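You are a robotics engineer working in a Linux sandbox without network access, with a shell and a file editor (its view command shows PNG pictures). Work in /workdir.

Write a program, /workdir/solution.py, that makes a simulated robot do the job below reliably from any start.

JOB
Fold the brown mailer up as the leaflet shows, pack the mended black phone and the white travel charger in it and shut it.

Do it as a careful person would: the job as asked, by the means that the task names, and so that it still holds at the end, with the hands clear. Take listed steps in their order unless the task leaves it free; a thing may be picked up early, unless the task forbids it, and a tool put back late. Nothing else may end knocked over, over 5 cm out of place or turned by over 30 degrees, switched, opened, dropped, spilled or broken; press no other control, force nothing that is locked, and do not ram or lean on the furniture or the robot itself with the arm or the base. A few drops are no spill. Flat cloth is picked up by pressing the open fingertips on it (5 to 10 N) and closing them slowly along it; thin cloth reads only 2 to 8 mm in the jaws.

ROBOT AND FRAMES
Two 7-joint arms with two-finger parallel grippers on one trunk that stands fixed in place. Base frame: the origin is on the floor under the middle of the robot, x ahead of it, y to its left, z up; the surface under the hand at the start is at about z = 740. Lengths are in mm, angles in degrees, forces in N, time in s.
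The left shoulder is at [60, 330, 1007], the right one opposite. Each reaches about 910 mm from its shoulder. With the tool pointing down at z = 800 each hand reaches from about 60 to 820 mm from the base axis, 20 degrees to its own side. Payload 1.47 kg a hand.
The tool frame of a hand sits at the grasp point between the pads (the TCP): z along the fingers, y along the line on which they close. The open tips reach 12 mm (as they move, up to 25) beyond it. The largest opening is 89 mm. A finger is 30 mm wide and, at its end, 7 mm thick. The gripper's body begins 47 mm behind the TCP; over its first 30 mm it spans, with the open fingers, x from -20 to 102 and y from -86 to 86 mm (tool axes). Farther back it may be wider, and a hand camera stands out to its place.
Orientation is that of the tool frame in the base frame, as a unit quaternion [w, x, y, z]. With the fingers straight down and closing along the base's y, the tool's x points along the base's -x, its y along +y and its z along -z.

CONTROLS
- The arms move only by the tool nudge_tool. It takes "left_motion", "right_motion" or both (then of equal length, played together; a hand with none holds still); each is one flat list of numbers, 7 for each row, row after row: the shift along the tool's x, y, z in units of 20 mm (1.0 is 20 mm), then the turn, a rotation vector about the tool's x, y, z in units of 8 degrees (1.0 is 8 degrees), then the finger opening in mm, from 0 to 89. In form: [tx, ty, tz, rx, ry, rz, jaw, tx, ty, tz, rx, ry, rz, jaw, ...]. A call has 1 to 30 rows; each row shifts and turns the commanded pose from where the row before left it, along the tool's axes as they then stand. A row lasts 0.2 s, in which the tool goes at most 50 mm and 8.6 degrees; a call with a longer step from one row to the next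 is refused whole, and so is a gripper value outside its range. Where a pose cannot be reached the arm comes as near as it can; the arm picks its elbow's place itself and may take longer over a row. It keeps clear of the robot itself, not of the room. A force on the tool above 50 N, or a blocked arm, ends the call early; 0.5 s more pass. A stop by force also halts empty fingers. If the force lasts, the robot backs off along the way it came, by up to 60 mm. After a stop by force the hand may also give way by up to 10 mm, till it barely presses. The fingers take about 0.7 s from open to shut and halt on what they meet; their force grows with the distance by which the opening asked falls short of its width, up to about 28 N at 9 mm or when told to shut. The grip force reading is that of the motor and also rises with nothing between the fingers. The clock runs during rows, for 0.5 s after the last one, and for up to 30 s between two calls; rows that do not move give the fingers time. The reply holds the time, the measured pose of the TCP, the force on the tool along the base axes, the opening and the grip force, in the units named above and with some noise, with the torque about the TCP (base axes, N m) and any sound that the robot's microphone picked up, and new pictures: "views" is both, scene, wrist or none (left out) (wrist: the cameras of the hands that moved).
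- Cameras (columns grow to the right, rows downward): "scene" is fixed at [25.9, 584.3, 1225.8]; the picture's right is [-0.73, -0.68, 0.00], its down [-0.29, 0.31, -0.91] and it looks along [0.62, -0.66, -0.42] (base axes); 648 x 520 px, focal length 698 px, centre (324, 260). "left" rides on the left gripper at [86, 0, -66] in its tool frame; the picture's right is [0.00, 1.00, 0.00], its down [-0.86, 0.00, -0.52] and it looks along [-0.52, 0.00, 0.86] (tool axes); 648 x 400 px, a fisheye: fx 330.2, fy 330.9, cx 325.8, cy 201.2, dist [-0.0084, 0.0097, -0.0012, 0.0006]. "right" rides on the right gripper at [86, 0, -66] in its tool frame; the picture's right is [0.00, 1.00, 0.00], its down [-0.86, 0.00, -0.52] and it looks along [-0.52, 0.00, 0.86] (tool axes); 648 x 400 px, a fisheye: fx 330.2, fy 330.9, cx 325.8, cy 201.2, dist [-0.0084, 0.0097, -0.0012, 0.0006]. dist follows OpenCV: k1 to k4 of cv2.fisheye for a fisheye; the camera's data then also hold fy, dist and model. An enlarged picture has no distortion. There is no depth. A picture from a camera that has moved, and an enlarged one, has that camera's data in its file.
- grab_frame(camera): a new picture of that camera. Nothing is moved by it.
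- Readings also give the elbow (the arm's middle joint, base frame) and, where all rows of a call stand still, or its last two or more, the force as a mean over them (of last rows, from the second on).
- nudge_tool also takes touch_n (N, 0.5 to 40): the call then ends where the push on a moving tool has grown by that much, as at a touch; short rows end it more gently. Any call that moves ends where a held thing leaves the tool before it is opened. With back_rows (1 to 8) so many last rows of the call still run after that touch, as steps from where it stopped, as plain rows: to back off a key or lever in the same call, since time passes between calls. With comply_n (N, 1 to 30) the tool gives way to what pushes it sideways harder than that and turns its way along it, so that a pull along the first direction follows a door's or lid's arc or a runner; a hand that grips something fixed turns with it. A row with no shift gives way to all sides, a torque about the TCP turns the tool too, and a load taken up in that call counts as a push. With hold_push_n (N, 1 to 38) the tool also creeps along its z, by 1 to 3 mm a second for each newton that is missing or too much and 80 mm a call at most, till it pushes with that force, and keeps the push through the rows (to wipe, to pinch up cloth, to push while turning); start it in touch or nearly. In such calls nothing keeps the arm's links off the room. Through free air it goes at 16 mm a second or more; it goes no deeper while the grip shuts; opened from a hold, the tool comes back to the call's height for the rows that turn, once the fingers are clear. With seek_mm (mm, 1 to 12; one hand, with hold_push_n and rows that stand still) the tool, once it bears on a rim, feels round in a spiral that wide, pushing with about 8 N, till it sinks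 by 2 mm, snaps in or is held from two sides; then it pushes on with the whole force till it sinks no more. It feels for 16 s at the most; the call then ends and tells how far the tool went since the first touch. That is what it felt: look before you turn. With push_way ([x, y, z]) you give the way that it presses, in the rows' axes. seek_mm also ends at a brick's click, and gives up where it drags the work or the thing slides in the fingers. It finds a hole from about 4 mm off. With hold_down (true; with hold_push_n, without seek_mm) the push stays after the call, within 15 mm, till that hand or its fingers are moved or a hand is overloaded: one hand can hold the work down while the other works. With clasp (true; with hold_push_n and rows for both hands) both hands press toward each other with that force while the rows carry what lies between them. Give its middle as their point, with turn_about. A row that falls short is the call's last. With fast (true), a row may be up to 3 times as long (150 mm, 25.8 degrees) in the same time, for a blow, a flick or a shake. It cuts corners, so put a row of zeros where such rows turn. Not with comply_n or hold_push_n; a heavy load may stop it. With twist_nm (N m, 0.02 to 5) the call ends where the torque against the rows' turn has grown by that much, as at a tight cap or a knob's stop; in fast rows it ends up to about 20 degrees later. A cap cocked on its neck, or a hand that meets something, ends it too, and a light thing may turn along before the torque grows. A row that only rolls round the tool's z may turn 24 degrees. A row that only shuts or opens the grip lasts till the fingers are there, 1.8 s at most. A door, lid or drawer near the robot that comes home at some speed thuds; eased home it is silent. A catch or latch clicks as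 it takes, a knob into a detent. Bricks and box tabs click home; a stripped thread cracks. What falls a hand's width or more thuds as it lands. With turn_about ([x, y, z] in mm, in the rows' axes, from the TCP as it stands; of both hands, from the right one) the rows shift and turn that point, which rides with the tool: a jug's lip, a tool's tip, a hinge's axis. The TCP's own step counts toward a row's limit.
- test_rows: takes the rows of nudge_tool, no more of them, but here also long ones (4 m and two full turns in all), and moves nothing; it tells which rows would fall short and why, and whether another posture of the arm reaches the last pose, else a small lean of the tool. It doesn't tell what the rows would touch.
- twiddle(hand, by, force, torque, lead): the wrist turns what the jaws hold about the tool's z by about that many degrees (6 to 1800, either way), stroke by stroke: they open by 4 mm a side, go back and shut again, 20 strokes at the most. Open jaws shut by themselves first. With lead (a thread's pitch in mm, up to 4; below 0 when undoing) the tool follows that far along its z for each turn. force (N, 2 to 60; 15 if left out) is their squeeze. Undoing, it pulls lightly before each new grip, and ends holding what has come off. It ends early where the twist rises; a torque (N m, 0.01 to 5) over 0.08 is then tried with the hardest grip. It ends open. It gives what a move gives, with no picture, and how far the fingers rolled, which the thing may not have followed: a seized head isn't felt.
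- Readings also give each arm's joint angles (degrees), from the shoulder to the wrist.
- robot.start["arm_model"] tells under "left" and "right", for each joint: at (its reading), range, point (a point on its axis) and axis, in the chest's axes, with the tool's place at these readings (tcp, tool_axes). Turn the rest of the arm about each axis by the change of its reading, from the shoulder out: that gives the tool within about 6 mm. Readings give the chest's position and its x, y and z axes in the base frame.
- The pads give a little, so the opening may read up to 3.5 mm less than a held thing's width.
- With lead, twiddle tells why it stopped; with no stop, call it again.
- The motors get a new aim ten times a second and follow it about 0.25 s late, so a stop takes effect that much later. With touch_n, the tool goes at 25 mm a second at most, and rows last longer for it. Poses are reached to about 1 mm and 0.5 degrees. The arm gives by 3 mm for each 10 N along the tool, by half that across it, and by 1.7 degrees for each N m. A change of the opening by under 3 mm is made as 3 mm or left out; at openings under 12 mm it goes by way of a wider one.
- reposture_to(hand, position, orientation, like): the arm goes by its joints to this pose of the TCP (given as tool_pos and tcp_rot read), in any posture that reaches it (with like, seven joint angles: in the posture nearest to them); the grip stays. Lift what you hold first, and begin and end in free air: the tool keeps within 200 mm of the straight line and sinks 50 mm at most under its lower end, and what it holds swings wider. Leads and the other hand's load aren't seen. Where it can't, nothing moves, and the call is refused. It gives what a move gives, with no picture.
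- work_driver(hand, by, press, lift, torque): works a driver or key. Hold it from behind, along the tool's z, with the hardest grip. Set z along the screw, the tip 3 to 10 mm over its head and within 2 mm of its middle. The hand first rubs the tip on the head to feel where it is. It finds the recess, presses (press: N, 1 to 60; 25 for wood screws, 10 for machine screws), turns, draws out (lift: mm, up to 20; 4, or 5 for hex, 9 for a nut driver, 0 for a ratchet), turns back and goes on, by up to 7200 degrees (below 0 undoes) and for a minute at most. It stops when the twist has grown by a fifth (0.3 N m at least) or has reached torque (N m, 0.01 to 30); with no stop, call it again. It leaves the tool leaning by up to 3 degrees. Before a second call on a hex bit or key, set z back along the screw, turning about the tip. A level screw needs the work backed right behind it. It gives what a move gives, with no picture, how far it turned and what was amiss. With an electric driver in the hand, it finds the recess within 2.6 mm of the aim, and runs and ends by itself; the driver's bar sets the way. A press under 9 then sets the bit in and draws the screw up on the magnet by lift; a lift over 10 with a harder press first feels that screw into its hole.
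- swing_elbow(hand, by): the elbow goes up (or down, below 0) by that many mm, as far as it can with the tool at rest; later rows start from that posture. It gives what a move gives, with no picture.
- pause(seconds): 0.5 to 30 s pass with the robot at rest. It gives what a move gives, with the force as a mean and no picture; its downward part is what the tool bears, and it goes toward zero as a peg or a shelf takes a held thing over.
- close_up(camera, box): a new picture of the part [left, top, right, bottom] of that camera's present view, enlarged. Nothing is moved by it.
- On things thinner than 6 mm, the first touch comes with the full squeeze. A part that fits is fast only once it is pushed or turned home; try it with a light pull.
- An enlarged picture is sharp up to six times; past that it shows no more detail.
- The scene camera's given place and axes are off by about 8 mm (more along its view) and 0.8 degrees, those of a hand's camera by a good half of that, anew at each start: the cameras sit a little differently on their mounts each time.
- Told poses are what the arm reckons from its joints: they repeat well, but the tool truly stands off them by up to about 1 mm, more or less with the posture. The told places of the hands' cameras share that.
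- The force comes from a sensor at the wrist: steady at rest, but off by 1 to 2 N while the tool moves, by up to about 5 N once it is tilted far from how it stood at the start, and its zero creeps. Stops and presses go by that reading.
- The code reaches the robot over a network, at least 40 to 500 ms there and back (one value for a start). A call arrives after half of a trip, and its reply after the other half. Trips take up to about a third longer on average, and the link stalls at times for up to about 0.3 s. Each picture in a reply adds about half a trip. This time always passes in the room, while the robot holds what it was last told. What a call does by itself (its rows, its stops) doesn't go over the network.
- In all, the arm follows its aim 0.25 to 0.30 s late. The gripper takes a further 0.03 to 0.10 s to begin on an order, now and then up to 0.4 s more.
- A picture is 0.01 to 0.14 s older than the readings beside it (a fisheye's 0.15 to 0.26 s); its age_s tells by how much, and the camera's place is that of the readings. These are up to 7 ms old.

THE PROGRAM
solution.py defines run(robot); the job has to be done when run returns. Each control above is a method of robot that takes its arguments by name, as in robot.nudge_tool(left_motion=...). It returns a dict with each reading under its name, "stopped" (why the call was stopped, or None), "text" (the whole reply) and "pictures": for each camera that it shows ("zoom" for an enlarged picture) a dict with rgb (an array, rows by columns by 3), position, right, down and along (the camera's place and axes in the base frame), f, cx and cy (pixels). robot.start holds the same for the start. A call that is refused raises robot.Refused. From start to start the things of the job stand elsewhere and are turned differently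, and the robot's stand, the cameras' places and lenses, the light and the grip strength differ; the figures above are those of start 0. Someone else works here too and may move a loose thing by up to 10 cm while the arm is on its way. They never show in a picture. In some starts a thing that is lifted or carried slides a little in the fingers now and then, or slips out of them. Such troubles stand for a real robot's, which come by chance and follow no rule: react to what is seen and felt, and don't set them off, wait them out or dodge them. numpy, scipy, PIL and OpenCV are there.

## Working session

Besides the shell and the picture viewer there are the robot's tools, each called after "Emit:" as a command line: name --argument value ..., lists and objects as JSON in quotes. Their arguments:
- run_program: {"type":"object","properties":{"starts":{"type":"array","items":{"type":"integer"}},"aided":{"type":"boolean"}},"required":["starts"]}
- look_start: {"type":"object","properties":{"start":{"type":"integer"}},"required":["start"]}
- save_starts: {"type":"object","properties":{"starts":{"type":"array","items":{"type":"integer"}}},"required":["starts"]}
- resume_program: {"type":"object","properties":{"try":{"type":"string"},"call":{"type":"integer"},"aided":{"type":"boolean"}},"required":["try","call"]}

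Start 0 reads:
time_s: 0.0
left_tool_pos: [452.5, 94.4, 987.3]
left_tcp_rot: [-0.001, -0.001, 1.0, -0.001]
left_force: [0.0, 0.0, 0.0]
left_torque: [0.0, 0.0, 0.0]
left_width: 88.9
left_grasp_force: 0.0
left_joint angles: [28.1, -2.9, 2.8, 116.8, 0.3, 66.2, -149.2]
left_elbow: [92.0, 309.9, 1302.0]
right_tool_pos: [405.1, -224.9, 1065.9]
right_tcp_rot: [0.0, 0.001, 1.0, 0.001]
right_force: [0.0, 0.0, 0.0]
right_torque: [0.0, 0.0, 0.0]
right_width: 88.9
right_grasp_force: 0.1
right_joint angles: [77.3, -36.2, -44.4, 121.9, -24.3, 86.1, -139.0]
right_elbow: [65.1, -477.0, 1266.1]
chest position: [-0.2, -0.2, 1006.9]
chest axes: [[1.0, 0.0004, 0.0], [-0.0004, 1.0, 0.0], [0.0, 0.0, 1.0]]
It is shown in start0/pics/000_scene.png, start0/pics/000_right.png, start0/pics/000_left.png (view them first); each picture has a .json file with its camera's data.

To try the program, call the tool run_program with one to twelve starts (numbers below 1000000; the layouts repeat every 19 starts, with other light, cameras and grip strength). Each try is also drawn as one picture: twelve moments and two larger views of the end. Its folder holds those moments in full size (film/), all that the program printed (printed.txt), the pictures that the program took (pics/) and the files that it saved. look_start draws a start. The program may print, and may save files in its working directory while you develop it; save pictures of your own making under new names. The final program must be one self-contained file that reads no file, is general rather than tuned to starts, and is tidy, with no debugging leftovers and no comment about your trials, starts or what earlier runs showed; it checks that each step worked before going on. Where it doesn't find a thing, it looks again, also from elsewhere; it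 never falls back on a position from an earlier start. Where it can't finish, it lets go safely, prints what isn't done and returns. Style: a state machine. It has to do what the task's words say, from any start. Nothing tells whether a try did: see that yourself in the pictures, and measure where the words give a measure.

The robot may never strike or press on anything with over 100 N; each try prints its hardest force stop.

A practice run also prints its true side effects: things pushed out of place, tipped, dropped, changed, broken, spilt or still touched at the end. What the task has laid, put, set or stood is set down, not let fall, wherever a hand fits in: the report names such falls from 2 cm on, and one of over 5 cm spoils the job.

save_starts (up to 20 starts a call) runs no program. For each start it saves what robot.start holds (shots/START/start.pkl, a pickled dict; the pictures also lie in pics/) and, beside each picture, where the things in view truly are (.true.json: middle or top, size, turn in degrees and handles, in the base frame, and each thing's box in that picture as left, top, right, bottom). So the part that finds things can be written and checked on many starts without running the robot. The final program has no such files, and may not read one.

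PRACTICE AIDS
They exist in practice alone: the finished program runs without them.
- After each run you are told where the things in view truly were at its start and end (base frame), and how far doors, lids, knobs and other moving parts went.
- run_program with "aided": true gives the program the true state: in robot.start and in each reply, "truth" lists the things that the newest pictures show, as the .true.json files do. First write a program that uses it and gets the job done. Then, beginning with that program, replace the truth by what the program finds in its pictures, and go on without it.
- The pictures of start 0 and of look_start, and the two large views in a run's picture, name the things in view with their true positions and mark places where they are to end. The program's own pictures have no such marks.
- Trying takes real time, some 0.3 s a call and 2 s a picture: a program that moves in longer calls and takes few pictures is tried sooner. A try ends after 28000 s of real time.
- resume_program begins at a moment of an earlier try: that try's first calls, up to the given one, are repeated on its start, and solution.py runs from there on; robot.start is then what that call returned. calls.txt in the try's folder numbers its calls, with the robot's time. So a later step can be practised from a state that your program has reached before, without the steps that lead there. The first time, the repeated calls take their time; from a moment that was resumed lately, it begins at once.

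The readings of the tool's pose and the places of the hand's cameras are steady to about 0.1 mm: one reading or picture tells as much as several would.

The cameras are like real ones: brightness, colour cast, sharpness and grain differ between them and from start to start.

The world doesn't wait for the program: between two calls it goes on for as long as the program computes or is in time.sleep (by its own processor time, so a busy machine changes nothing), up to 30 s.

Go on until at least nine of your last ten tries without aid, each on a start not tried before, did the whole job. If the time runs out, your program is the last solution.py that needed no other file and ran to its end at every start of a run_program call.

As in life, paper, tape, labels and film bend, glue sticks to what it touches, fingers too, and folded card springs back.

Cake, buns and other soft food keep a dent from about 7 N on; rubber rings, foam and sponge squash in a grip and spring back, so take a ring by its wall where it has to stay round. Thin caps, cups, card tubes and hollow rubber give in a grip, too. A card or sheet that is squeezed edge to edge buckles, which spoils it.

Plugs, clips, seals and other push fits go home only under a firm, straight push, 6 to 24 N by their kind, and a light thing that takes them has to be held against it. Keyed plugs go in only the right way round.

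```bash
cd /workdir; ls -laR . | head -50; cat start0/pics/*.json; nproc; free -g; python3 -c "import cv2, scipy, numpy; print(cv2.__version__, scipy.__version__, numpy.__version__)"
```

```text
.:
total 16
drwxr-xr-x  4 agent agent 4096 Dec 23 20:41 .
drwxr-xr-x 22 root  root  4096 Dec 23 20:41 ..
drwxr-xr-x  2 agent agent 4096 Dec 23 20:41 pics
drwxr-xr-x  3 agent agent 4096 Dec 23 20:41 start0

./pics:
total 8
drwxr-xr-x 2 agent agent 4096 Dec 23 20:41 .
drwxr-xr-x 4 agent agent 4096 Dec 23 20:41 ..

./start0:
total 12
drwxr-xr-x 3 agent agent 4096 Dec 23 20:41 .
drwxr-xr-x 4 agent agent 4096 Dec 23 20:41 ..
drwxr-xr-x 2 agent agent 4096 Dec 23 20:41 pics

./start0/pics:
total 1284
drwxr-xr-x 2 agent agent   4096 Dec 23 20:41 .
drwxr-xr-x 3 agent agent   4096 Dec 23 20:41 ..
-rw-r--r-- 1 agent agent    269 Jan  1  1970 000_left.json
-rw-r--r-- 1 agent agent 395745 Jan  1  1970 000_left.png
-rw-r--r-- 1 agent agent    271 Jan  1  1970 000_right.json
-rw-r--r-- 1 agent agent 342000 Jan  1  1970 000_right.png
-rw-r--r-- 1 agent agent    194 Jan  1  1970 000_scene.json
-rw-r--r-- 1 agent agent 551808 Jan  1  1970 000_scene.png
{"position": [365.8, 94.9, 1053.0], "right": [-0.0023, 1.0, -0.0008], "down": [0.8562, 0.0024, 0.5166], "along": [0.5166, 0.0006, -0.8562], "f": 330.2, "cx": 325.8, "cy": 201.2, "fy": 330.9, "dist": [-0.0084, 0.0097, -0.0012, 0.0006], "model": "fisheye", "age_s": 0.19}{"position": [317.9, -225.9, 1133.3], "right": [0.0012, 1.0, 0.0029], "down": [0.8556, -0.0025, 0.5177], "along": [0.5177, 0.0019, -0.8556], "f": 330.2, "cx": 325.8, "cy": 201.2, "fy": 330.9, "dist": [-0.0084, 0.0097, -0.0012, 0.0006], "model": "fisheye", "age_s": 0.209}{"position": [25.9, 584.3, 1225.8], "right": [-0.7323, -0.681, 0.0], "down": [-0.2893, 0.3111, -0.9053], "along": [0.6165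, -0.6629, -0.4248], "f": 697.8, "cx": 324.0, "cy": 260.0, "age_s": 0.04}2
               total        used        free      shared  buff/cache   available
Mem:               3           0           3           0           0           3
Swap:              0           0           0
4.12.0 1.16.1 2.3.5
```

View /workdir/start0/pics/000_scene.png

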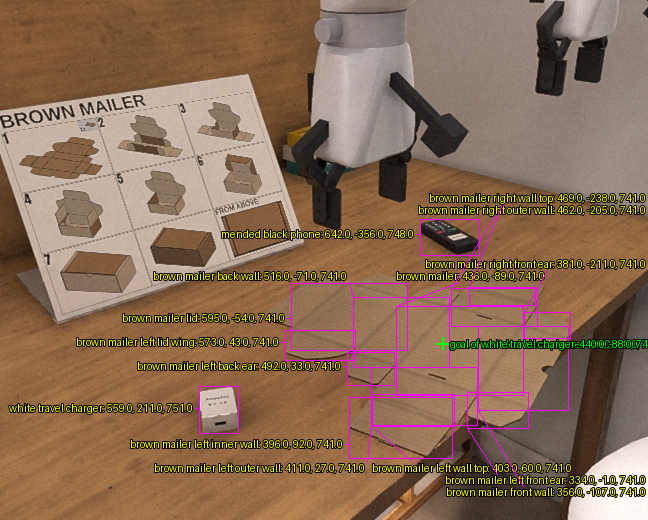

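View /workdir/start0/pics/000_right.png

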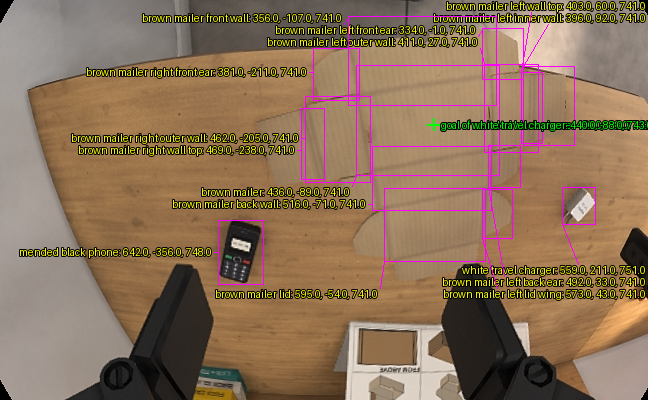

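View /workdir/start0/pics/000_left.png

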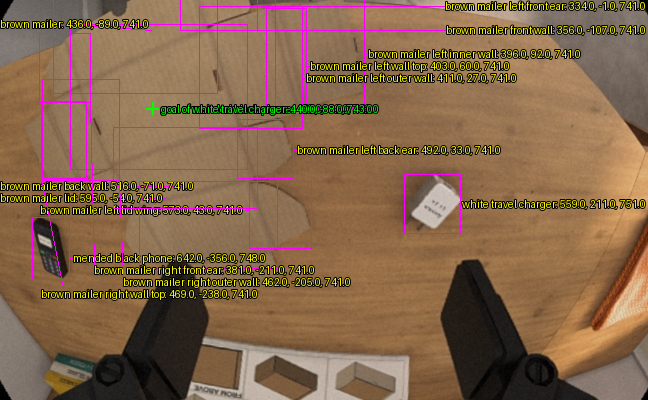

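Emit:
save_starts --starts '[0,1,2,3,4,5,6,7,8,9,10,11,12,13,14,15,16,17,18]'

```text
shots/0: start.pkl, pics/000_scene.true.json, pics/000_right.true.json, pics/000_left.true.json
shots/1: start.pkl, pics/000_scene.true.json, pics/000_right.true.json, pics/000_left.true.json
shots/2: start.pkl, pics/000_scene.true.json, pics/000_right.true.json, pics/000_left.true.json
shots/3: start.pkl, pics/000_scene.true.json, pics/000_right.true.json, pics/000_left.true.json
shots/4: start.pkl, pics/000_scene.true.json, pics/000_right.true.json, pics/000_left.true.json
shots/5: start.pkl, pics/000_scene.true.json, pics/000_right.true.json, pics/000_left.true.json
shots/6: start.pkl, pics/000_scene.true.json, pics/000_right.true.json, pics/000_left.true.json
shots/7: start.pkl, pics/000_scene.true.json, pics/000_right.true.json, pics/000_left.true.json
shots/8: start.pkl, pics/000_scene.true.json, pics/000_right.true.json, pics/000_left.true.json
shots/9: start.pkl, pics/000_scene.true.json, pics/000_right.true.json, pics/000_left.true.json
shots/10: start.pkl, pics/000_scene.true.json, pics/000_right.true.json, pics/000_left.true.json
shots/11: start.pkl, pics/000_scene.true.json, pics/000_right.true.json, pics/000_left.true.json
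shots/12: start.pkl, pics/000_scene.true.json, pics/000_right.true.json, pics/000_left.true.json
shots/13: start.pkl, pics/000_scene.true.json, pics/000_right.true.json, pics/000_left.true.json
shots/14: start.pkl, pics/000_scene.true.json, pics/000_right.true.json, pics/000_left.true.json
shots/15: start.pkl, pics/000_scene.true.json, pics/000_right.true.json, pics/000_left.true.json
shots/16: start.pkl, pics/000_scene.true.json, pics/000_right.true.json, pics/000_left.true.json
shots/17: start.pkl, pics/000_scene.true.json, pics/000_right.true.json, pics/000_left.true.json
shots/18: start.pkl, pics/000_scene.true.json, pics/000_right.true.json, pics/000_left.true.json
```

```bash
cd /workdir; ls shots/0 shots/0/pics; cat shots/0/pics/000_scene.true.json | python3 -m json.tool --compact | head -c 7000; python3 -c "
import pickle
s=pickle.load(open('shots/0/start.pkl','rb'))
for k,v in s.items():
    if k!='pictures': print(k, v)
    else:
        for c,p in v.items(): print(c, {a:(b if a!='rgb' else b.shape) for a,b in p.items()})
"
```

```text
shots/0:
pics
start.pkl

shots/0/pics:
000_left.json
000_left.png
000_left.true.json
000_right.json
000_right.png
000_right.true.json
000_scene.json
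000_scene.png
000_scene.true.json
{"time_s":0.0,"things":[{"name":"brown mailer","centre":[436.0,-89.0,741.0],"size":[176.0,103.0,3.0],"yaw":-78.0,"tilt":0,"foot_top_z":[740.0,743.0],"box":[396,306,523,395]},{"name":"mended black phone","centre":[642.0,-356.0,748.0],"size":[48.0,110.0,16.0],"yaw":71.0,"tilt":0,"foot_top_z":[740.0,756.0],"box":[420,219,479,255]},{"name":"brown mailer inside","top":[440.0,-88.0,743.0],"size":[132.0,76.0],"yaw":-78.0},{"name":"white travel charger","centre":[559.0,211.0,751.0],"size":[38.0,66.0,22.0],"yaw":-123.0,"tilt":0,"foot_top_z":[740.0,762.0],"box":[199,386,238,433]},{"name":"brown mailer left inner wall","centre":[396.0,92.0,741.0],"handles":[[391.0,114.0,741.0]],"moves":"turns","axis":[0.98,0.22,0.0],"pivot":[403.0,63.0,741.0],"now":-0.0,"shut_open":[90.0,0.0],"box":[349,397,452,458]},{"name":"brown mailer left wall top","centre":[403.0,60.0,741.0],"moves":"turns","axis":[0.98,0.22,0.0],"pivot":[404.0,57.0,741.0],"now":-0.0,"shut_open":[90.0,0.0],"box":[372,394,454,426]},{"name":"brown mailer left back ear","centre":[492.0,33.0,741.0],"handles":[[484.0,49.0,741.0]],"moves":"turns","axis":[0.98,0.22,0.0],"pivot":[499.0,12.0,741.0],"now":0.0,"shut_open":[90.0,0.0],"box":[347,352,394,385]},{"name":"brown mailer left outer wall","centre":[411.0,27.0,741.0],"moves":"turns","axis":[0.98,0.22,0.0],"pivot":[417.0,-3.0,741.0],"now":-0.0,"shut_open":[90.0,0.0],"box":[371,367,477,425]},{"name":"brown mailer left lid wing","centre":[573.0,43.0,741.0],"handles":[[579.0,66.0,741.0]],"moves":"turns","axis":[0.98,0.22,0.0],"pivot":[577.0,21.0,741.0],"now":0.0,"shut_open":[90.0,0.0],"box":[285,330,355,360]},{"name":"brown mailer left front ear","centre":[334.0,-1.0,741.0],"handles":[[334.0,16.0,741.0]],"moves":"turns","axis":[0.98,0.22,0.0],"pivot":[337.0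,-24.0,741.0],"now":-0.0,"shut_open":[90.0,0.0],"box":[467,392,528,428]},{"name":"brown mailer back wall","centre":[516.0,-71.0,741.0],"moves":"turns","axis":[0.22,-0.98,0.0],"pivot":[486.0,-78.0,741.0],"now":-0.0,"shut_open":[90.0,0.0],"box":[353,297,449,367]},{"name":"brown mailer lid","centre":[595.0,-54.0,741.0],"moves":"turns","axis":[0.22,-0.98,0.0],"pivot":[546.0,-65.0,741.0],"now":-0.0,"shut_open":[90.0,0.0],"box":[291,283,407,350]},{"name":"brown mailer right front ear","centre":[381.0,-211.0,741.0],"handles":[[388.0,-227.0,741.0]],"moves":"turns","axis":[-0.98,-0.22,0.0],"pivot":[374.0,-190.0,741.0],"now":-0.0,"shut_open":[90.0,0.0],"box":[524,312,570,338]},{"name":"brown mailer right outer wall","centre":[462.0,-205.0,741.0],"moves":"turns","axis":[-0.98,-0.22,0.0],"pivot":[455.0,-175.0,741.0],"now":-0.0,"shut_open":[90.0,0.0],"box":[451,288,537,326]},{"name":"brown mailer right wall top","centre":[469.0,-238.0,741.0],"moves":"turns","axis":[-0.98,-0.22,0.0],"pivot":[468.0,-235.0,741.0],"now":-0.0,"shut_open":[90.0,0.0],"box":[469,287,535,305]},{"name":"brown mailer front wall","centre":[356.0,-107.0,741.0],"moves":"turns","axis":[-0.22,0.98,0.0],"pivot":[386.0,-100.0,741.0],"now":-0.0,"shut_open":[90.0,0.0],"box":[478,326,568,410]}]}
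stopped None
text time_s: 0.0
left_tool_pos: [452.5, 94.4, 987.3]
left_tcp_rot: [-0.001, -0.001, 1.0, -0.001]
left_force: [0.0, 0.0, 0.0]
left_torque: [0.0, 0.0, 0.0]
left_width: 88.9
left_grasp_force: 0.0
left_joint angles: [28.1, -2.9, 2.8, 116.8, 0.3, 66.2, -149.2]
left_elbow: [92.0, 309.9, 1302.0]
right_tool_pos: [405.1, -224.9, 1065.9]
right_tcp_rot: [0.0, 0.001, 1.0, 0.001]
right_force: [0.0, 0.0, 0.0]
right_torque: [0.0, 0.0, 0.0]
right_width: 88.9
right_grasp_force: 0.1
right_joint angles: [77.3, -36.2, -44.4, 121.9, -24.3, 86.1, -139.0]
right_elbow: [65.1, -477.0, 1266.1]
chest position: [-0.2, -0.2, 1006.9]
chest axes: [[1.0, 0.0004, 0.0], [-0.0004, 1.0, 0.0], [0.0, 0.0, 1.0]]
time_s 0.0
left_tool_pos [452.5, 94.4, 987.3]
left_tcp_rot [-0.001, -0.001, 1.0, -0.001]
left_force [0.0, 0.0, 0.0]
left_torque [0.0, 0.0, 0.0]
left_width 88.9
left_grasp_force 0.0
left_joint angles [28.1, -2.9, 2.8, 116.8, 0.3, 66.2, -149.2]
left_elbow [92.0, 309.9, 1302.0]
right_tool_pos [405.1, -224.9, 1065.9]
right_tcp_rot [0.0, 0.001, 1.0, 0.001]
right_force [0.0, 0.0, 0.0]
right_torque [0.0, 0.0, 0.0]
right_width 88.9
right_grasp_force 0.1
right_joint angles [77.3, -36.2, -44.4, 121.9, -24.3, 86.1, -139.0]
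right_elbow [65.1, -477.0, 1266.1]
chest position [-0.2, -0.2, 1006.9]
chest axes [[1.0, 0.0004, 0.0], [-0.0004, 1.0, 0.0], [0.0, 0.0, 1.0]]
scene {'position': array([  25.9,  584.3, 1225.8]), 'right': array([-0.7323, -0.681 ,  0.    ]), 'down': array([-0.2893,  0.3111, -0.9053]), 'along': array([ 0.6165, -0.6629, -0.4248]), 'f': 697.8, 'cx': 324.0, 'cy': 260.0, 'age_s': 0.04, 'rgb': (520, 648, 3)}
right {'position': array([ 317.9, -225.9, 1133.3]), 'right': array([0.0012, 1.    , 0.0029]), 'down': array([ 0.8556, -0.0025,  0.5177]), 'along': array([ 0.5177,  0.0019, -0.8556]), 'f': 330.2, 'cx': 325.8, 'cy': 201.2, 'fy': 330.9, 'dist': array([-0.0084,  0.0097, -0.0012,  0.0006]), 'model': 'fisheye', 'age_s': 0.209, 'rgb': (400, 648, 3)}
left {'position': array([ 365.8,   94.9, 1053. ]), 'right': array([-2.3e-03,  1.0e+00, -8.0e-04]), 'down': array([0.8562, 0.0024, 0.5166]), 'along': array([ 5.166e-01,  6.000e-04, -8.562e-01]), 'f': 330.2, 'cx': 325.8, 'cy': 201.2, 'fy': 330.9, 'dist': array([-0.0084,  0.0097, -0.0012,  0.0006]), 'model': 'fisheye', 'age_s': 0.19, 'rgb': (400, 648, 3)}
arm_model {'left': {'at': [28.07, -2.87, 2.81, 116.77, 0.3, 66.16, -149.19], 'range': [[-175.0, 175.0], [-116.0, 118.0], [-175.0, 175.0], [-3.0, 181.0], [-175.0, 175.0], [-95.0, 178.0], [-175.0, 175.0]], 'point': [[60.0, 330.0, 0.0], [60.0, 330.0, 0.0], [47.0, 336.9, 292.6], [92.0, 310.0, 295.3], [387.8, 133.4, 227.3], [387.8, 133.4, 227.3], [453.0, 94.4, 130.2]], 'axis': [[0.0, 0.0, -1.0], [0.4705, 0.8824, 0.0], [0.0442, -0.0236, -0.9987], [0.5131, 0.8583, 0.0025], [-0.7852, 0.4683, 0.4052], [0.5113, 0.8594, -0.0023], [0.0021, 0.0014, 1.0]], 'slides': [False, False, False, False, False, False, False], 'tcp': [452.6, 94.1, -19.6], 'tool_axes': [[-1.0, -0.001, 0.0021], [-0.001, 1.0, -0.0014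], [-0.0021, -0.0014, -1.0]]}, 'right': {'at': [77.33, -36.22, -44.36, 121.88, -24.33, 86.09, -139.03], 'range': [[-175.0, 175.0], [-116.0, 118.0], [-175.0, 175.0], [-3.0, 181.0], [-175.0, 175.0], [-95.0, 178.0], [-175.0, 175.0]], 'point': [[60.0, -330.0, 0.0], [60.0, -330.0, 0.0], [22.0, -498.9, 236.4], [64.5, -477.4, 258.5], [347.7, -275.3, 305.9], [347.7, -275.3, 305.9], [405.1, -225.4, 208.9]], 'axis': [[0.0, 0.0, 1.0], [-0.9757, 0.2193, 0.0], [-0.1296, -0.5766, 0.8067], [-0.5739, 0.7071, 0.4132], [0.7551, 0.6522, -0.0673], [-0.6535, 0.7569, 0.0023], [-0.0009, 0.0023, -1.0]], 'slides': [False, False, False, False, False, False, False], 'tcp': [405.0, -225.0, 59.1], 'tool_axes': [[-1.0, 0.0028, 0.0009], [0.0028, 1.0, 0.0023], [-0.0009, 0.0023, -1.0]]}}
```

View /workdir/shots/0/pics/000_scene.png

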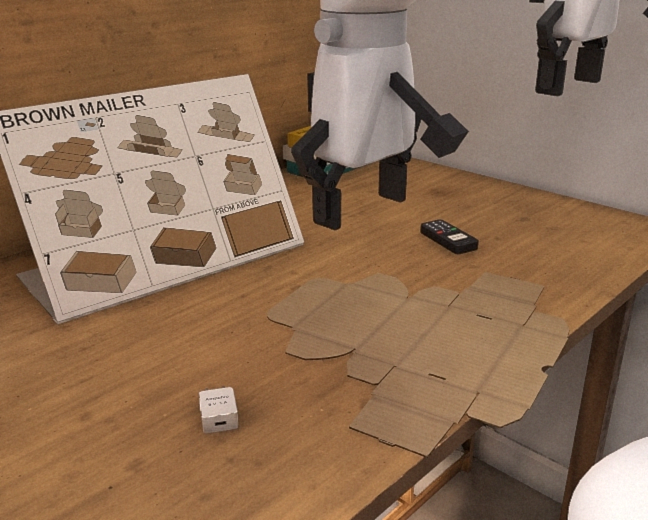

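```bash
cd /workdir; mkdir -p tmp; python3 -c "
from PIL import Image
import json
for g in range(4):
    W=Image.new('RGB',(648*3,520*2))
    for i in range(6):
        s=g*6+i
        if s>18: break
        W.paste(Image.open(f'shots/{s}/pics/000_scene.png'),((i%3)*648,(i//3)*520))
    W.save(f'tmp/m{g}.png')
import pickle
for s in range(19):
    T={}
    for c in ['scene','left','right']:
        for t in json.load(open(f'shots/{s}/pics/000_{c}.true.json'))['things']: T[t['name']]=t
    st=pickle.load(open(f'shots/{s}/start.pkl','rb'))
    print(s, st['left_tool_pos'], st['right_tool_pos'], st['pictures']['scene']['position'], st['chest position'])
    for n in T:
        if n in ('brown mailer','brown mailer inside') or not n.startswith('brown mailer'): print('   ',n,T[n].get('centre',T[n].get('top')),T[n]['size'],T[n]['yaw'])
"
```

```text
0 [452.5, 94.4, 987.3] [405.1, -224.9, 1065.9] [  25.9  584.3 1225.8] [-0.2, -0.2, 1006.9]
    brown mailer [436.0, -89.0, 741.0] [176.0, 103.0, 3.0] -78.0
    mended black phone [642.0, -356.0, 748.0] [48.0, 110.0, 16.0] 71.0
    brown mailer inside [440.0, -88.0, 743.0] [132.0, 76.0] -78.0
    white travel charger [559.0, 211.0, 751.0] [38.0, 66.0, 22.0] -123.0
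1 [389.3, 37.4, 1082.4] [495.7, -399.0, 987.3] [  38.4  510.  1243.5] [-0.1, -0.1, 1007.0]
    brown mailer [430.0, -127.0, 741.0] [176.0, 103.0, 3.0] -81.0
    mended black phone [607.0, -367.0, 748.0] [48.0, 110.0, 16.0] 104.0
    brown mailer inside [434.0, -127.0, 743.0] [132.0, 76.0] -81.0
    white travel charger [481.0, 229.0, 751.0] [38.0, 66.0, 22.0] -8.0
2 [440.1, 144.2, 1042.4] [416.9, -201.6, 1028.2] [ 325.   716.9 1260.7] [0.0, 0.0, 1006.9]
    brown mailer [613.0, -90.0, 741.0] [176.0, 103.0, 3.0] -55.0
    mended black phone [655.0, -340.0, 748.0] [48.0, 110.0, 16.0] -171.0
    brown mailer inside [617.0, -87.0, 743.0] [132.0, 76.0] -55.0
    white travel charger [640.0, 294.0, 751.0] [38.0, 66.0, 22.0] -97.0
3 [473.0, 224.5, 1003.3] [376.1, -110.4, 1073.6] [  38.2  645.9 1126.3] [0.0, -0.1, 1007.0]
    brown mailer [461.0, 10.0, 741.0] [176.0, 103.0, 3.0] -76.0
    mended black phone [552.0, -265.0, 748.0] [48.0, 110.0, 16.0] -81.0
    brown mailer inside [465.0, 11.0, 743.0] [132.0, 76.0] -76.0
    white travel charger [516.0, 263.0, 751.0] [38.0, 66.0, 22.0] -153.0
4 [437.9, 148.8, 1024.5] [598.0, -291.9, 975.2] [ 645.7  844.9 1193. ] [-0.2, -0.1, 1007.1]
    brown mailer [489.0, -5.0, 741.0] [176.0, 103.0, 3.0] -57.0
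    mended black phone [558.0, -297.0, 748.0] [48.0, 110.0, 16.0] 122.0
    brown mailer inside [492.0, -3.0, 743.0] [132.0, 76.0] -57.0
    white travel charger [605.0, 311.0, 751.0] [38.0, 66.0, 22.0] -120.0
5 [352.7, 603.5, 1018.9] [514.2, -224.8, 977.5] [ -14.3  883.7 1093.8] [0.1, 0.2, 1007.0]
    brown mailer [556.0, -28.0, 741.0] [176.0, 103.0, 3.0] -67.0
    mended black phone [555.0, -278.0, 748.0] [48.0, 110.0, 16.0] -129.0
    brown mailer inside [560.0, -26.0, 743.0] [132.0, 76.0] -67.0
    white travel charger [595.0, 367.0, 751.0] [38.0, 66.0, 22.0] 70.0
6 [419.2, 197.5, 1054.9] [444.3, -128.8, 1045.5] [ 177.8  774.  1040.7] [-0.1, 0.0, 1007.1]
    brown mailer [570.0, 65.0, 741.0] [176.0, 103.0, 3.0] 177.0
    mended black phone [557.0, -279.0, 748.0] [48.0, 110.0, 16.0] 142.0
    brown mailer inside [570.0, 61.0, 743.0] [132.0, 76.0] 177.0
    white travel charger [548.0, 339.0, 751.0] [38.0, 66.0, 22.0] 50.0
7 [390.2, 34.3, 1068.5] [385.9, -255.9, 1063.3] [ 214.5 1066.8 1330.7] [0.1, -0.1, 1006.9]
    brown mailer [373.0, -146.0, 741.0] [176.0, 103.0, 3.0] -100.0
    mended black phone [484.0, -373.0, 748.0] [48.0, 110.0, 16.0] 116.0
    brown mailer inside [376.0, -147.0, 743.0] [132.0, 76.0] -100.0
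    white travel charger [534.0, 273.0, 751.0] [38.0, 66.0, 22.0] -101.0
8 [429.4, 172.4, 1006.3] [391.5, -246.0, 1077.0] [ 352.8  872.6 1059.2] [0.0, 0.1, 1007.1]
    brown mailer [420.0, -37.0, 741.0] [176.0, 103.0, 3.0] -80.0
    mended black phone [440.0, -324.0, 748.0] [48.0, 110.0, 16.0] -110.0
    brown mailer inside [424.0, -37.0, 743.0] [132.0, 76.0] -80.0
    white travel charger [423.0, 257.0, 751.0] [38.0, 66.0, 22.0] 77.0
9 [388.1, 52.0, 1059.9] [445.5, -394.9, 1064.5] [ 107.6  630.4 1175.6] [-0.0, -0.1, 1007.2]
    brown mailer [524.0, -167.0, 741.0] [176.0, 103.0, 3.0] -10.0
    mended black phone [513.0, -404.0, 748.0] [48.0, 110.0, 16.0] -62.0
    brown mailer inside [524.0, -163.0, 743.0] [132.0, 76.0] -10.0
    white travel charger [605.0, 227.0, 751.0] [38.0, 66.0, 22.0] -30.0
10 [424.1, 185.6, 1030.1] [579.1, -318.4, 988.9] [-199.7 1361.4 1181.4] [0.0, -0.1, 1007.0]
    brown mailer [529.0, -62.0, 741.0] [176.0, 103.0, 3.0] -34.0
    mended black phone [605.0, -264.0, 748.0] [48.0, 110.0, 16.0] 126.0
    brown mailer inside [531.0, -59.0, 743.0] [132.0, 76.0] -34.0
    white travel charger [539.0, 268.0, 751.0] [38.0, 66.0, 22.0] -99.0
11 [376.9, 108.0, 1069.3] [616.7, -239.8, 993.8] [  40.6  600.2 1259.6] [-0.0, 0.2, 1007.0]
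    brown mailer [493.0, -6.0, 741.0] [176.0, 103.0, 3.0] -90.0
    mended black phone [528.0, -349.0, 748.0] [48.0, 110.0, 16.0] -25.0
    brown mailer inside [497.0, -6.0, 743.0] [132.0, 76.0] -90.0
    white travel charger [544.0, 284.0, 751.0] [38.0, 66.0, 22.0] 104.0
12 [468.4, 350.6, 1004.6] [459.8, -55.9, 1044.7] [ 583.5  926.  1269.7] [0.1, 0.0, 1006.9]
    brown mailer [464.0, 143.0, 741.0] [176.0, 103.0, 3.0] -74.0
    mended black phone [466.0, -193.0, 748.0] [48.0, 110.0, 16.0] 63.0
    brown mailer inside [468.0, 144.0, 743.0] [132.0, 76.0] -74.0
    white travel charger [508.0, 418.0, 751.0] [38.0, 66.0, 22.0] 82.0
13 [411.7, 210.8, 1083.4] [445.0, -126.8, 1050.1] [  46.6  664.5 1194.8] [0.2, -0.1, 1006.9]
    brown mailer [561.0, 35.0, 741.0] [176.0, 103.0, 3.0] -54.0
    mended black phone [539.0, -347.0, 748.0] [48.0, 110.0, 16.0] 18.0
    brown mailer inside [564.0, 38.0, 743.0] [132.0, 76.0] -54.0
    white travel charger [627.0, 337.0, 751.0] [38.0, 66.0, 22.0] -92.0
14 [413.7, 207.0, 1047.3] [439.9, -144.0, 1002.8] [-118.8 1335.6 1496.2] [0.0, -0.1, 1006.9]
    brown mailer [595.0, 40.0, 741.0] [176.0, 103.0, 3.0] -161.0
    mended black phone [589.0, -314.0, 748.0] [48.0, 110.0, 16.0] -120.0
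    brown mailer inside [596.0, 36.0, 743.0] [132.0, 76.0] -161.0
    white travel charger [631.0, 315.0, 751.0] [38.0, 66.0, 22.0] -160.0
15 [419.4, 194.5, 1072.4] [509.3, -107.8, 1003.9] [ 133.1 1117.9 1264. ] [-0.1, -0.1, 1006.9]
    brown mailer [554.0, 80.0, 741.0] [176.0, 103.0, 3.0] -106.0
    mended black phone [534.0, -312.0, 748.0] [48.0, 110.0, 16.0] 64.0
    brown mailer inside [558.0, 79.0, 743.0] [132.0, 76.0] -106.0
    white travel charger [645.0, 345.0, 751.0] [38.0, 66.0, 22.0] -6.0
16 [450.9, 103.1, 1045.3] [584.1, -307.8, 997.8] [ 271.9  706.7 1196.7] [0.1, 0.2, 1007.1]
    brown mailer [462.0, -75.0, 741.0] [176.0, 103.0, 3.0] -64.0
    mended black phone [589.0, -315.0, 748.0] [48.0, 110.0, 16.0] -24.0
    brown mailer inside [466.0, -73.0, 743.0] [132.0, 76.0] -64.0
    white travel charger [571.0, 260.0, 751.0] [38.0, 66.0, 22.0] -179.0
17 [313.0, 640.5, 1072.5] [451.8, -97.9, 1033.8] [ 228.7 1030.9 1302.1] [-0.0, -0.1, 1007.0]
    brown mailer [567.0, 75.0, 741.0] [176.0, 103.0, 3.0] -144.0
    mended black phone [704.0, -238.0, 748.0] [48.0, 110.0, 16.0] 140.0
    brown mailer inside [569.0, 72.0, 743.0] [132.0, 76.0] -144.0
    white travel charger [652.0, 436.0, 751.0] [38.0, 66.0, 22.0] 131.0
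18 [445.2, 126.6, 1042.2] [503.7, -254.6, 1009.7] [ 308.2  797.1 1155. ] [-0.0, 0.1, 1007.0]
    brown mailer [508.0, -93.0, 741.0] [176.0, 103.0, 3.0] 28.0
    mended black phone [500.0, -398.0, 748.0] [48.0, 110.0, 16.0] 113.0
    brown mailer inside [506.0, -90.0, 743.0] [132.0, 76.0] 28.0
    white travel charger [496.0, 260.0, 751.0] [38.0, 66.0, 22.0] -31.0
```

View /workdir/tmp/m0.png

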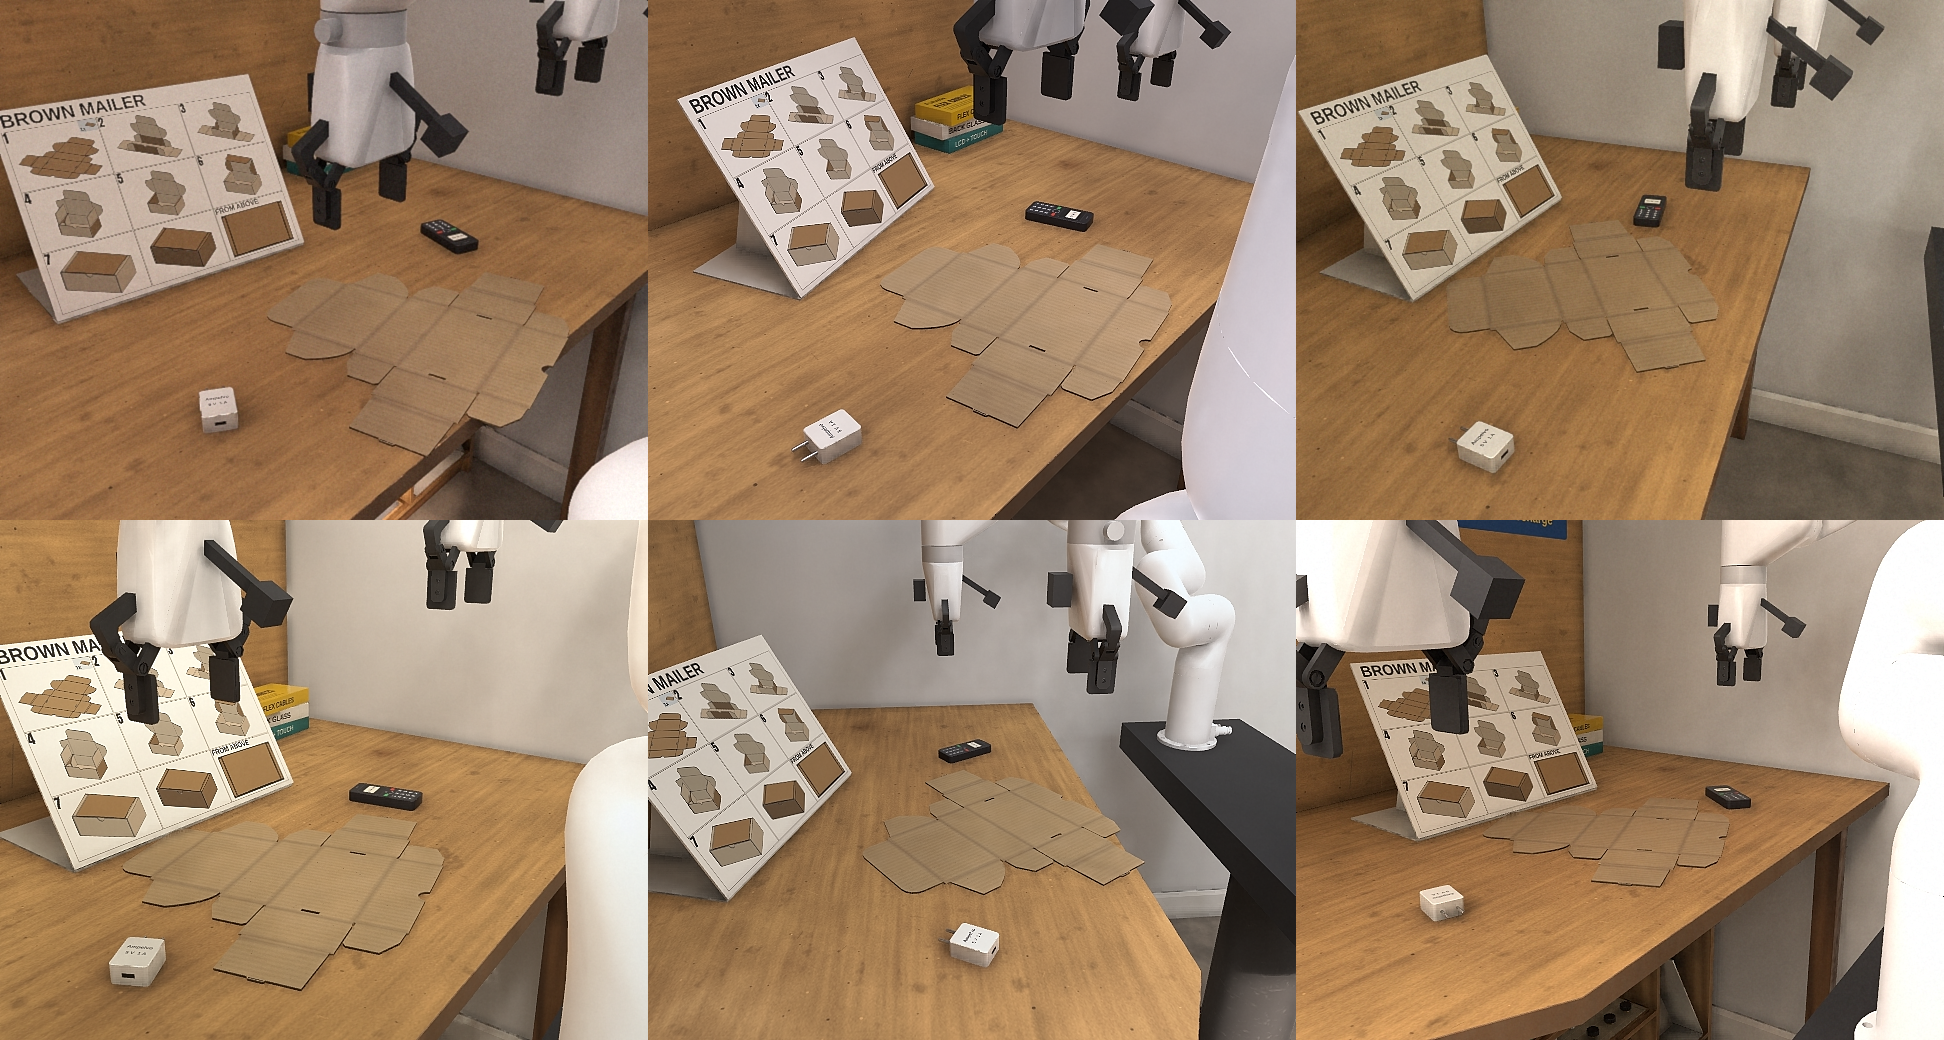

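View /workdir/tmp/m1.png

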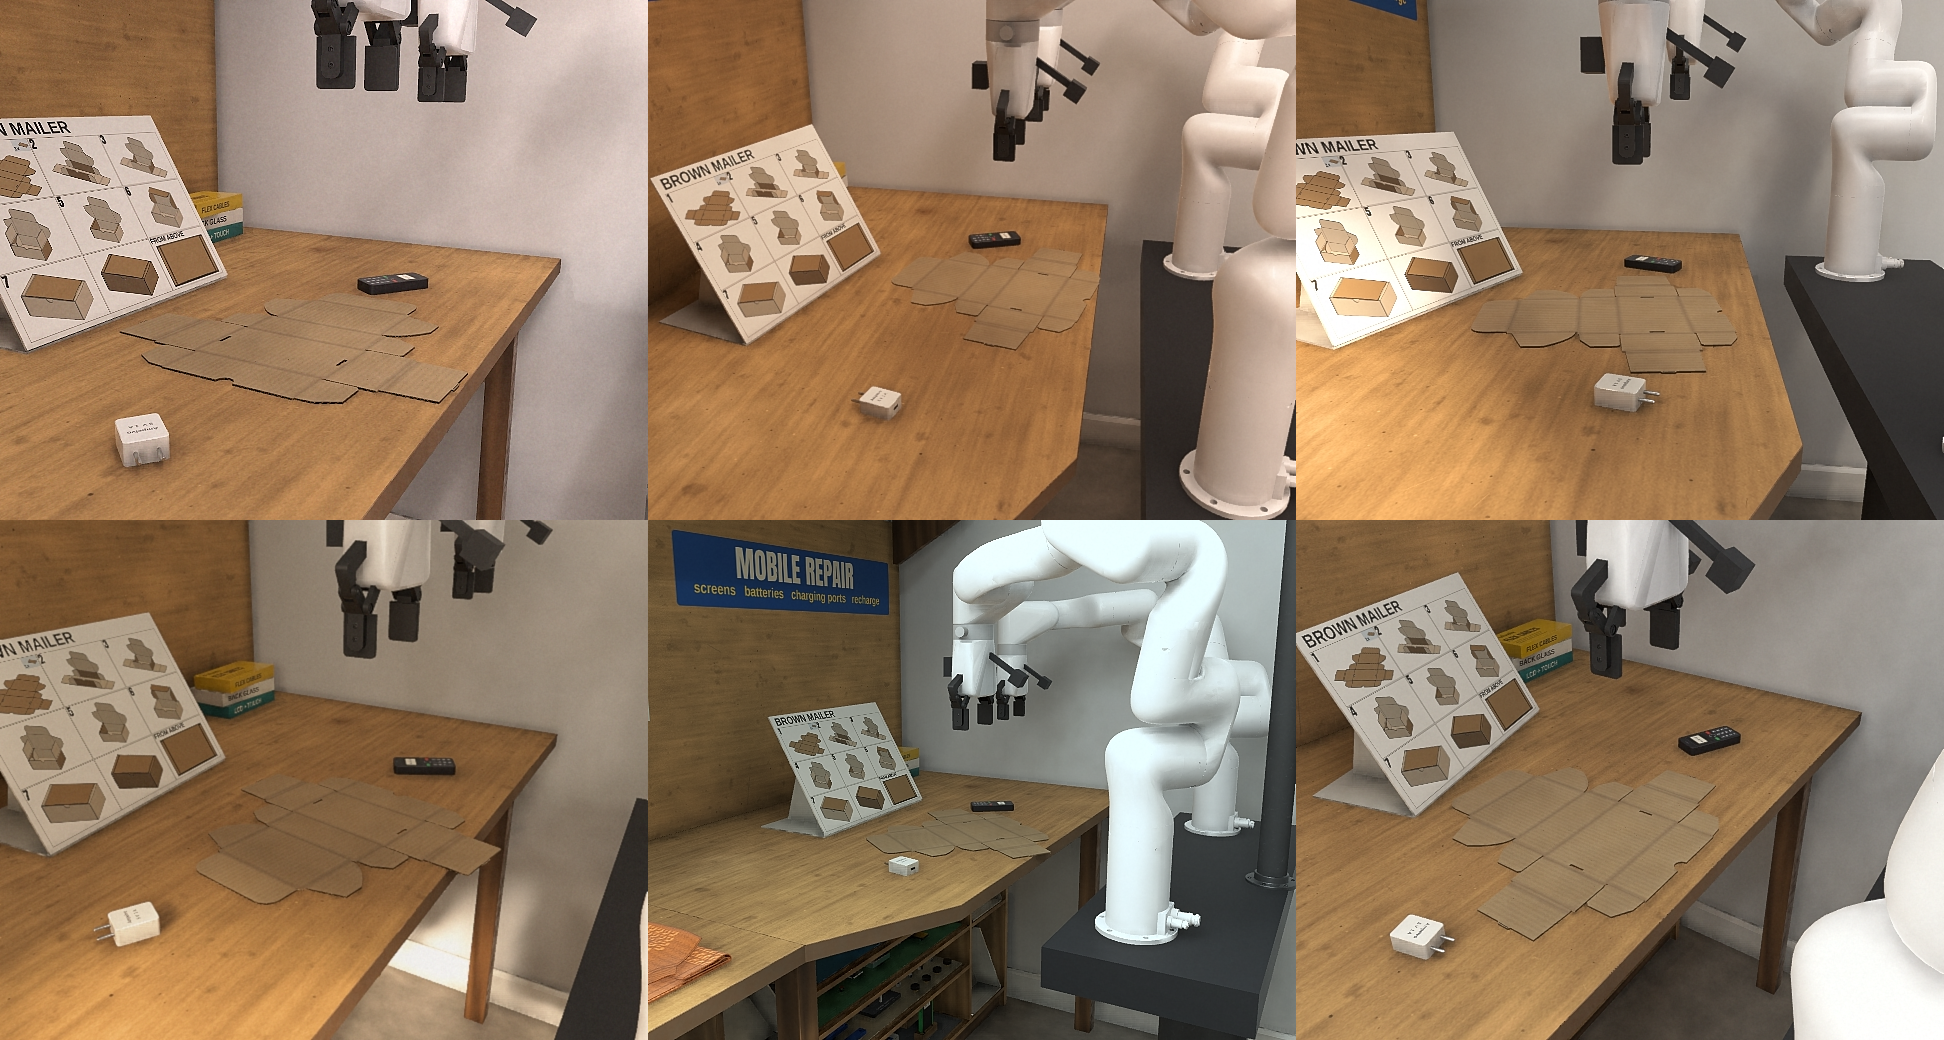

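View /workdir/tmp/m2.png

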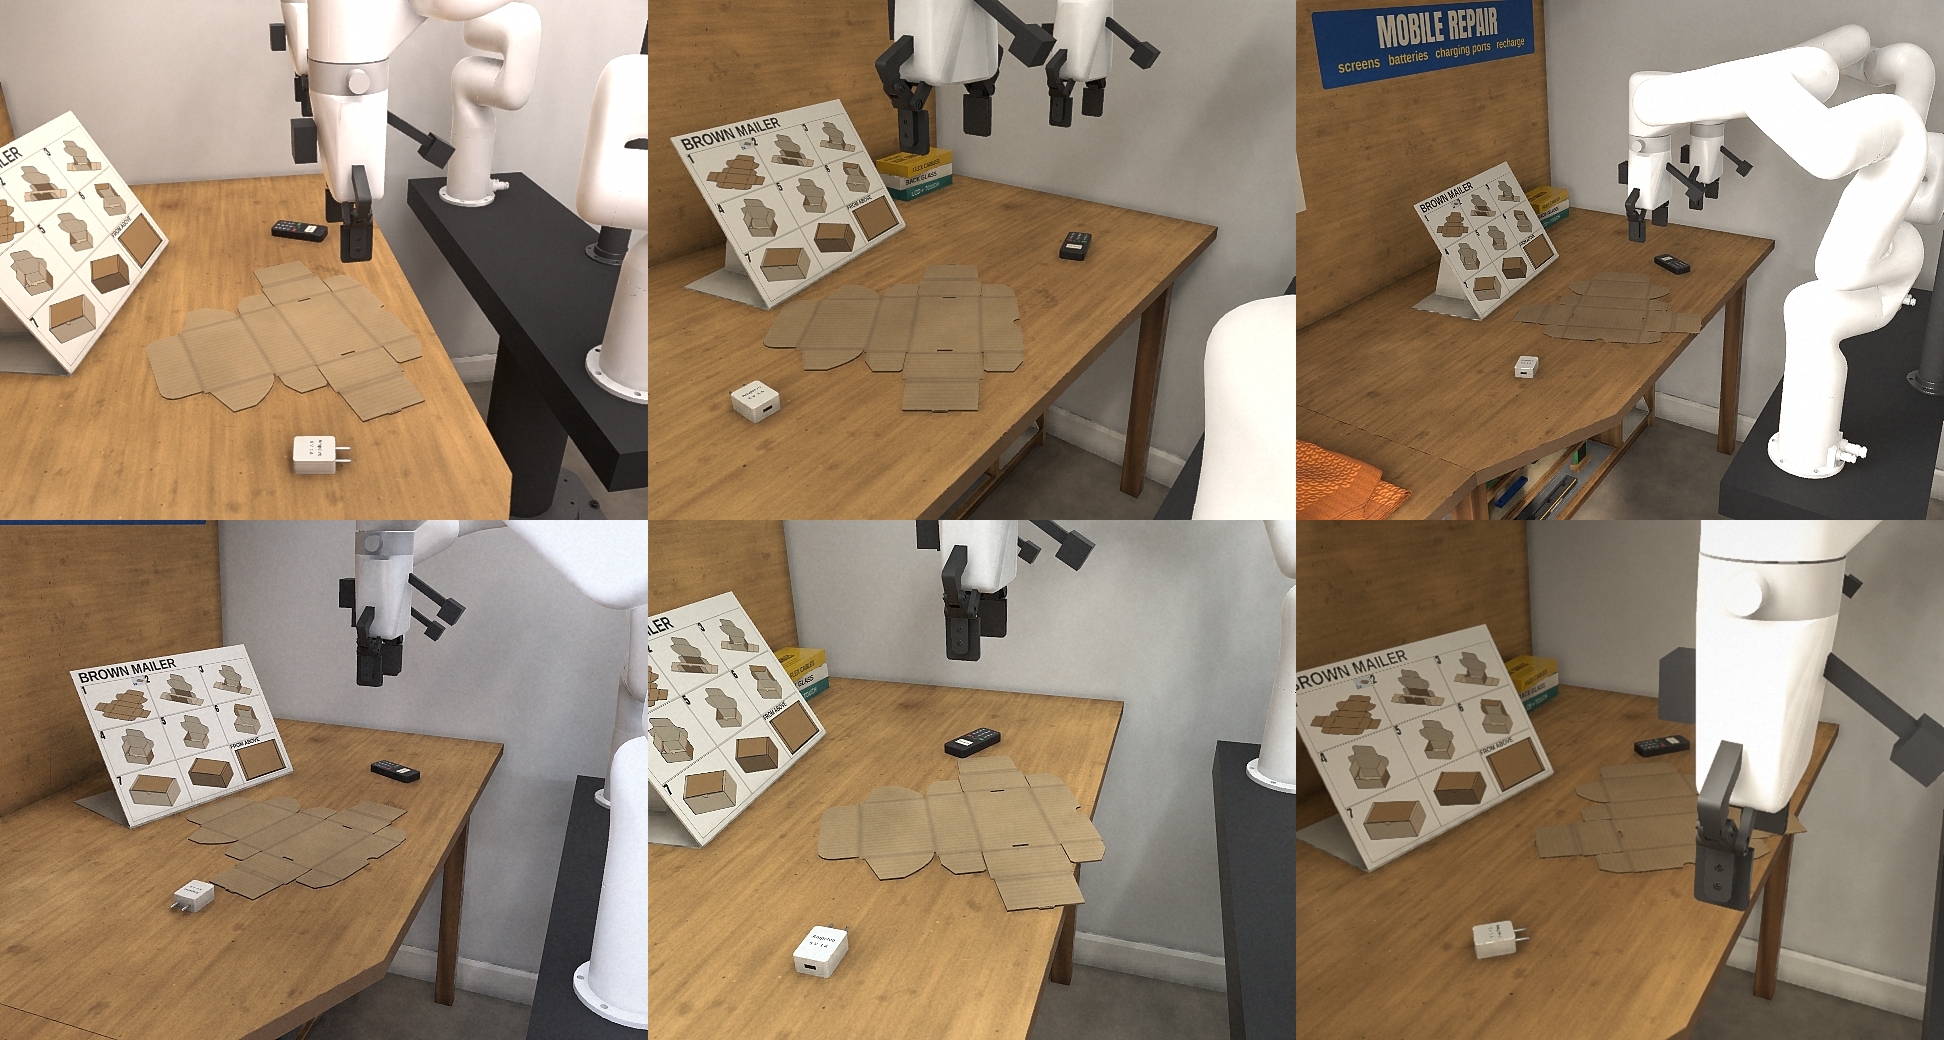

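```bash
cd /workdir; cat > solution.py <<'EOF'
import numpy as np, json
def run(robot):
    print(json.dumps(robot.start.get("truth")))
    robot.close_up(camera="scene", box=[0,70,310,325])
    robot.close_up(camera="scene", box=[0,100,190,250])
    robot.close_up(camera="scene", box=[150,80,290,220])
    robot.close_up(camera="scene", box=[30,160,210,310])
    robot.close_up(camera="scene", box=[260,250,590,470])
    r=robot.close_up(camera="right", box=[240,0,590,300])
    print(r["text"]); print({k:v for k,v in r["pictures"]["zoom"].items() if k!="rgb"}, r["pictures"]["zoom"]["rgb"].shape)
    print(json.dumps(r.get("truth")))
EOF
```

```text
(no output)
```

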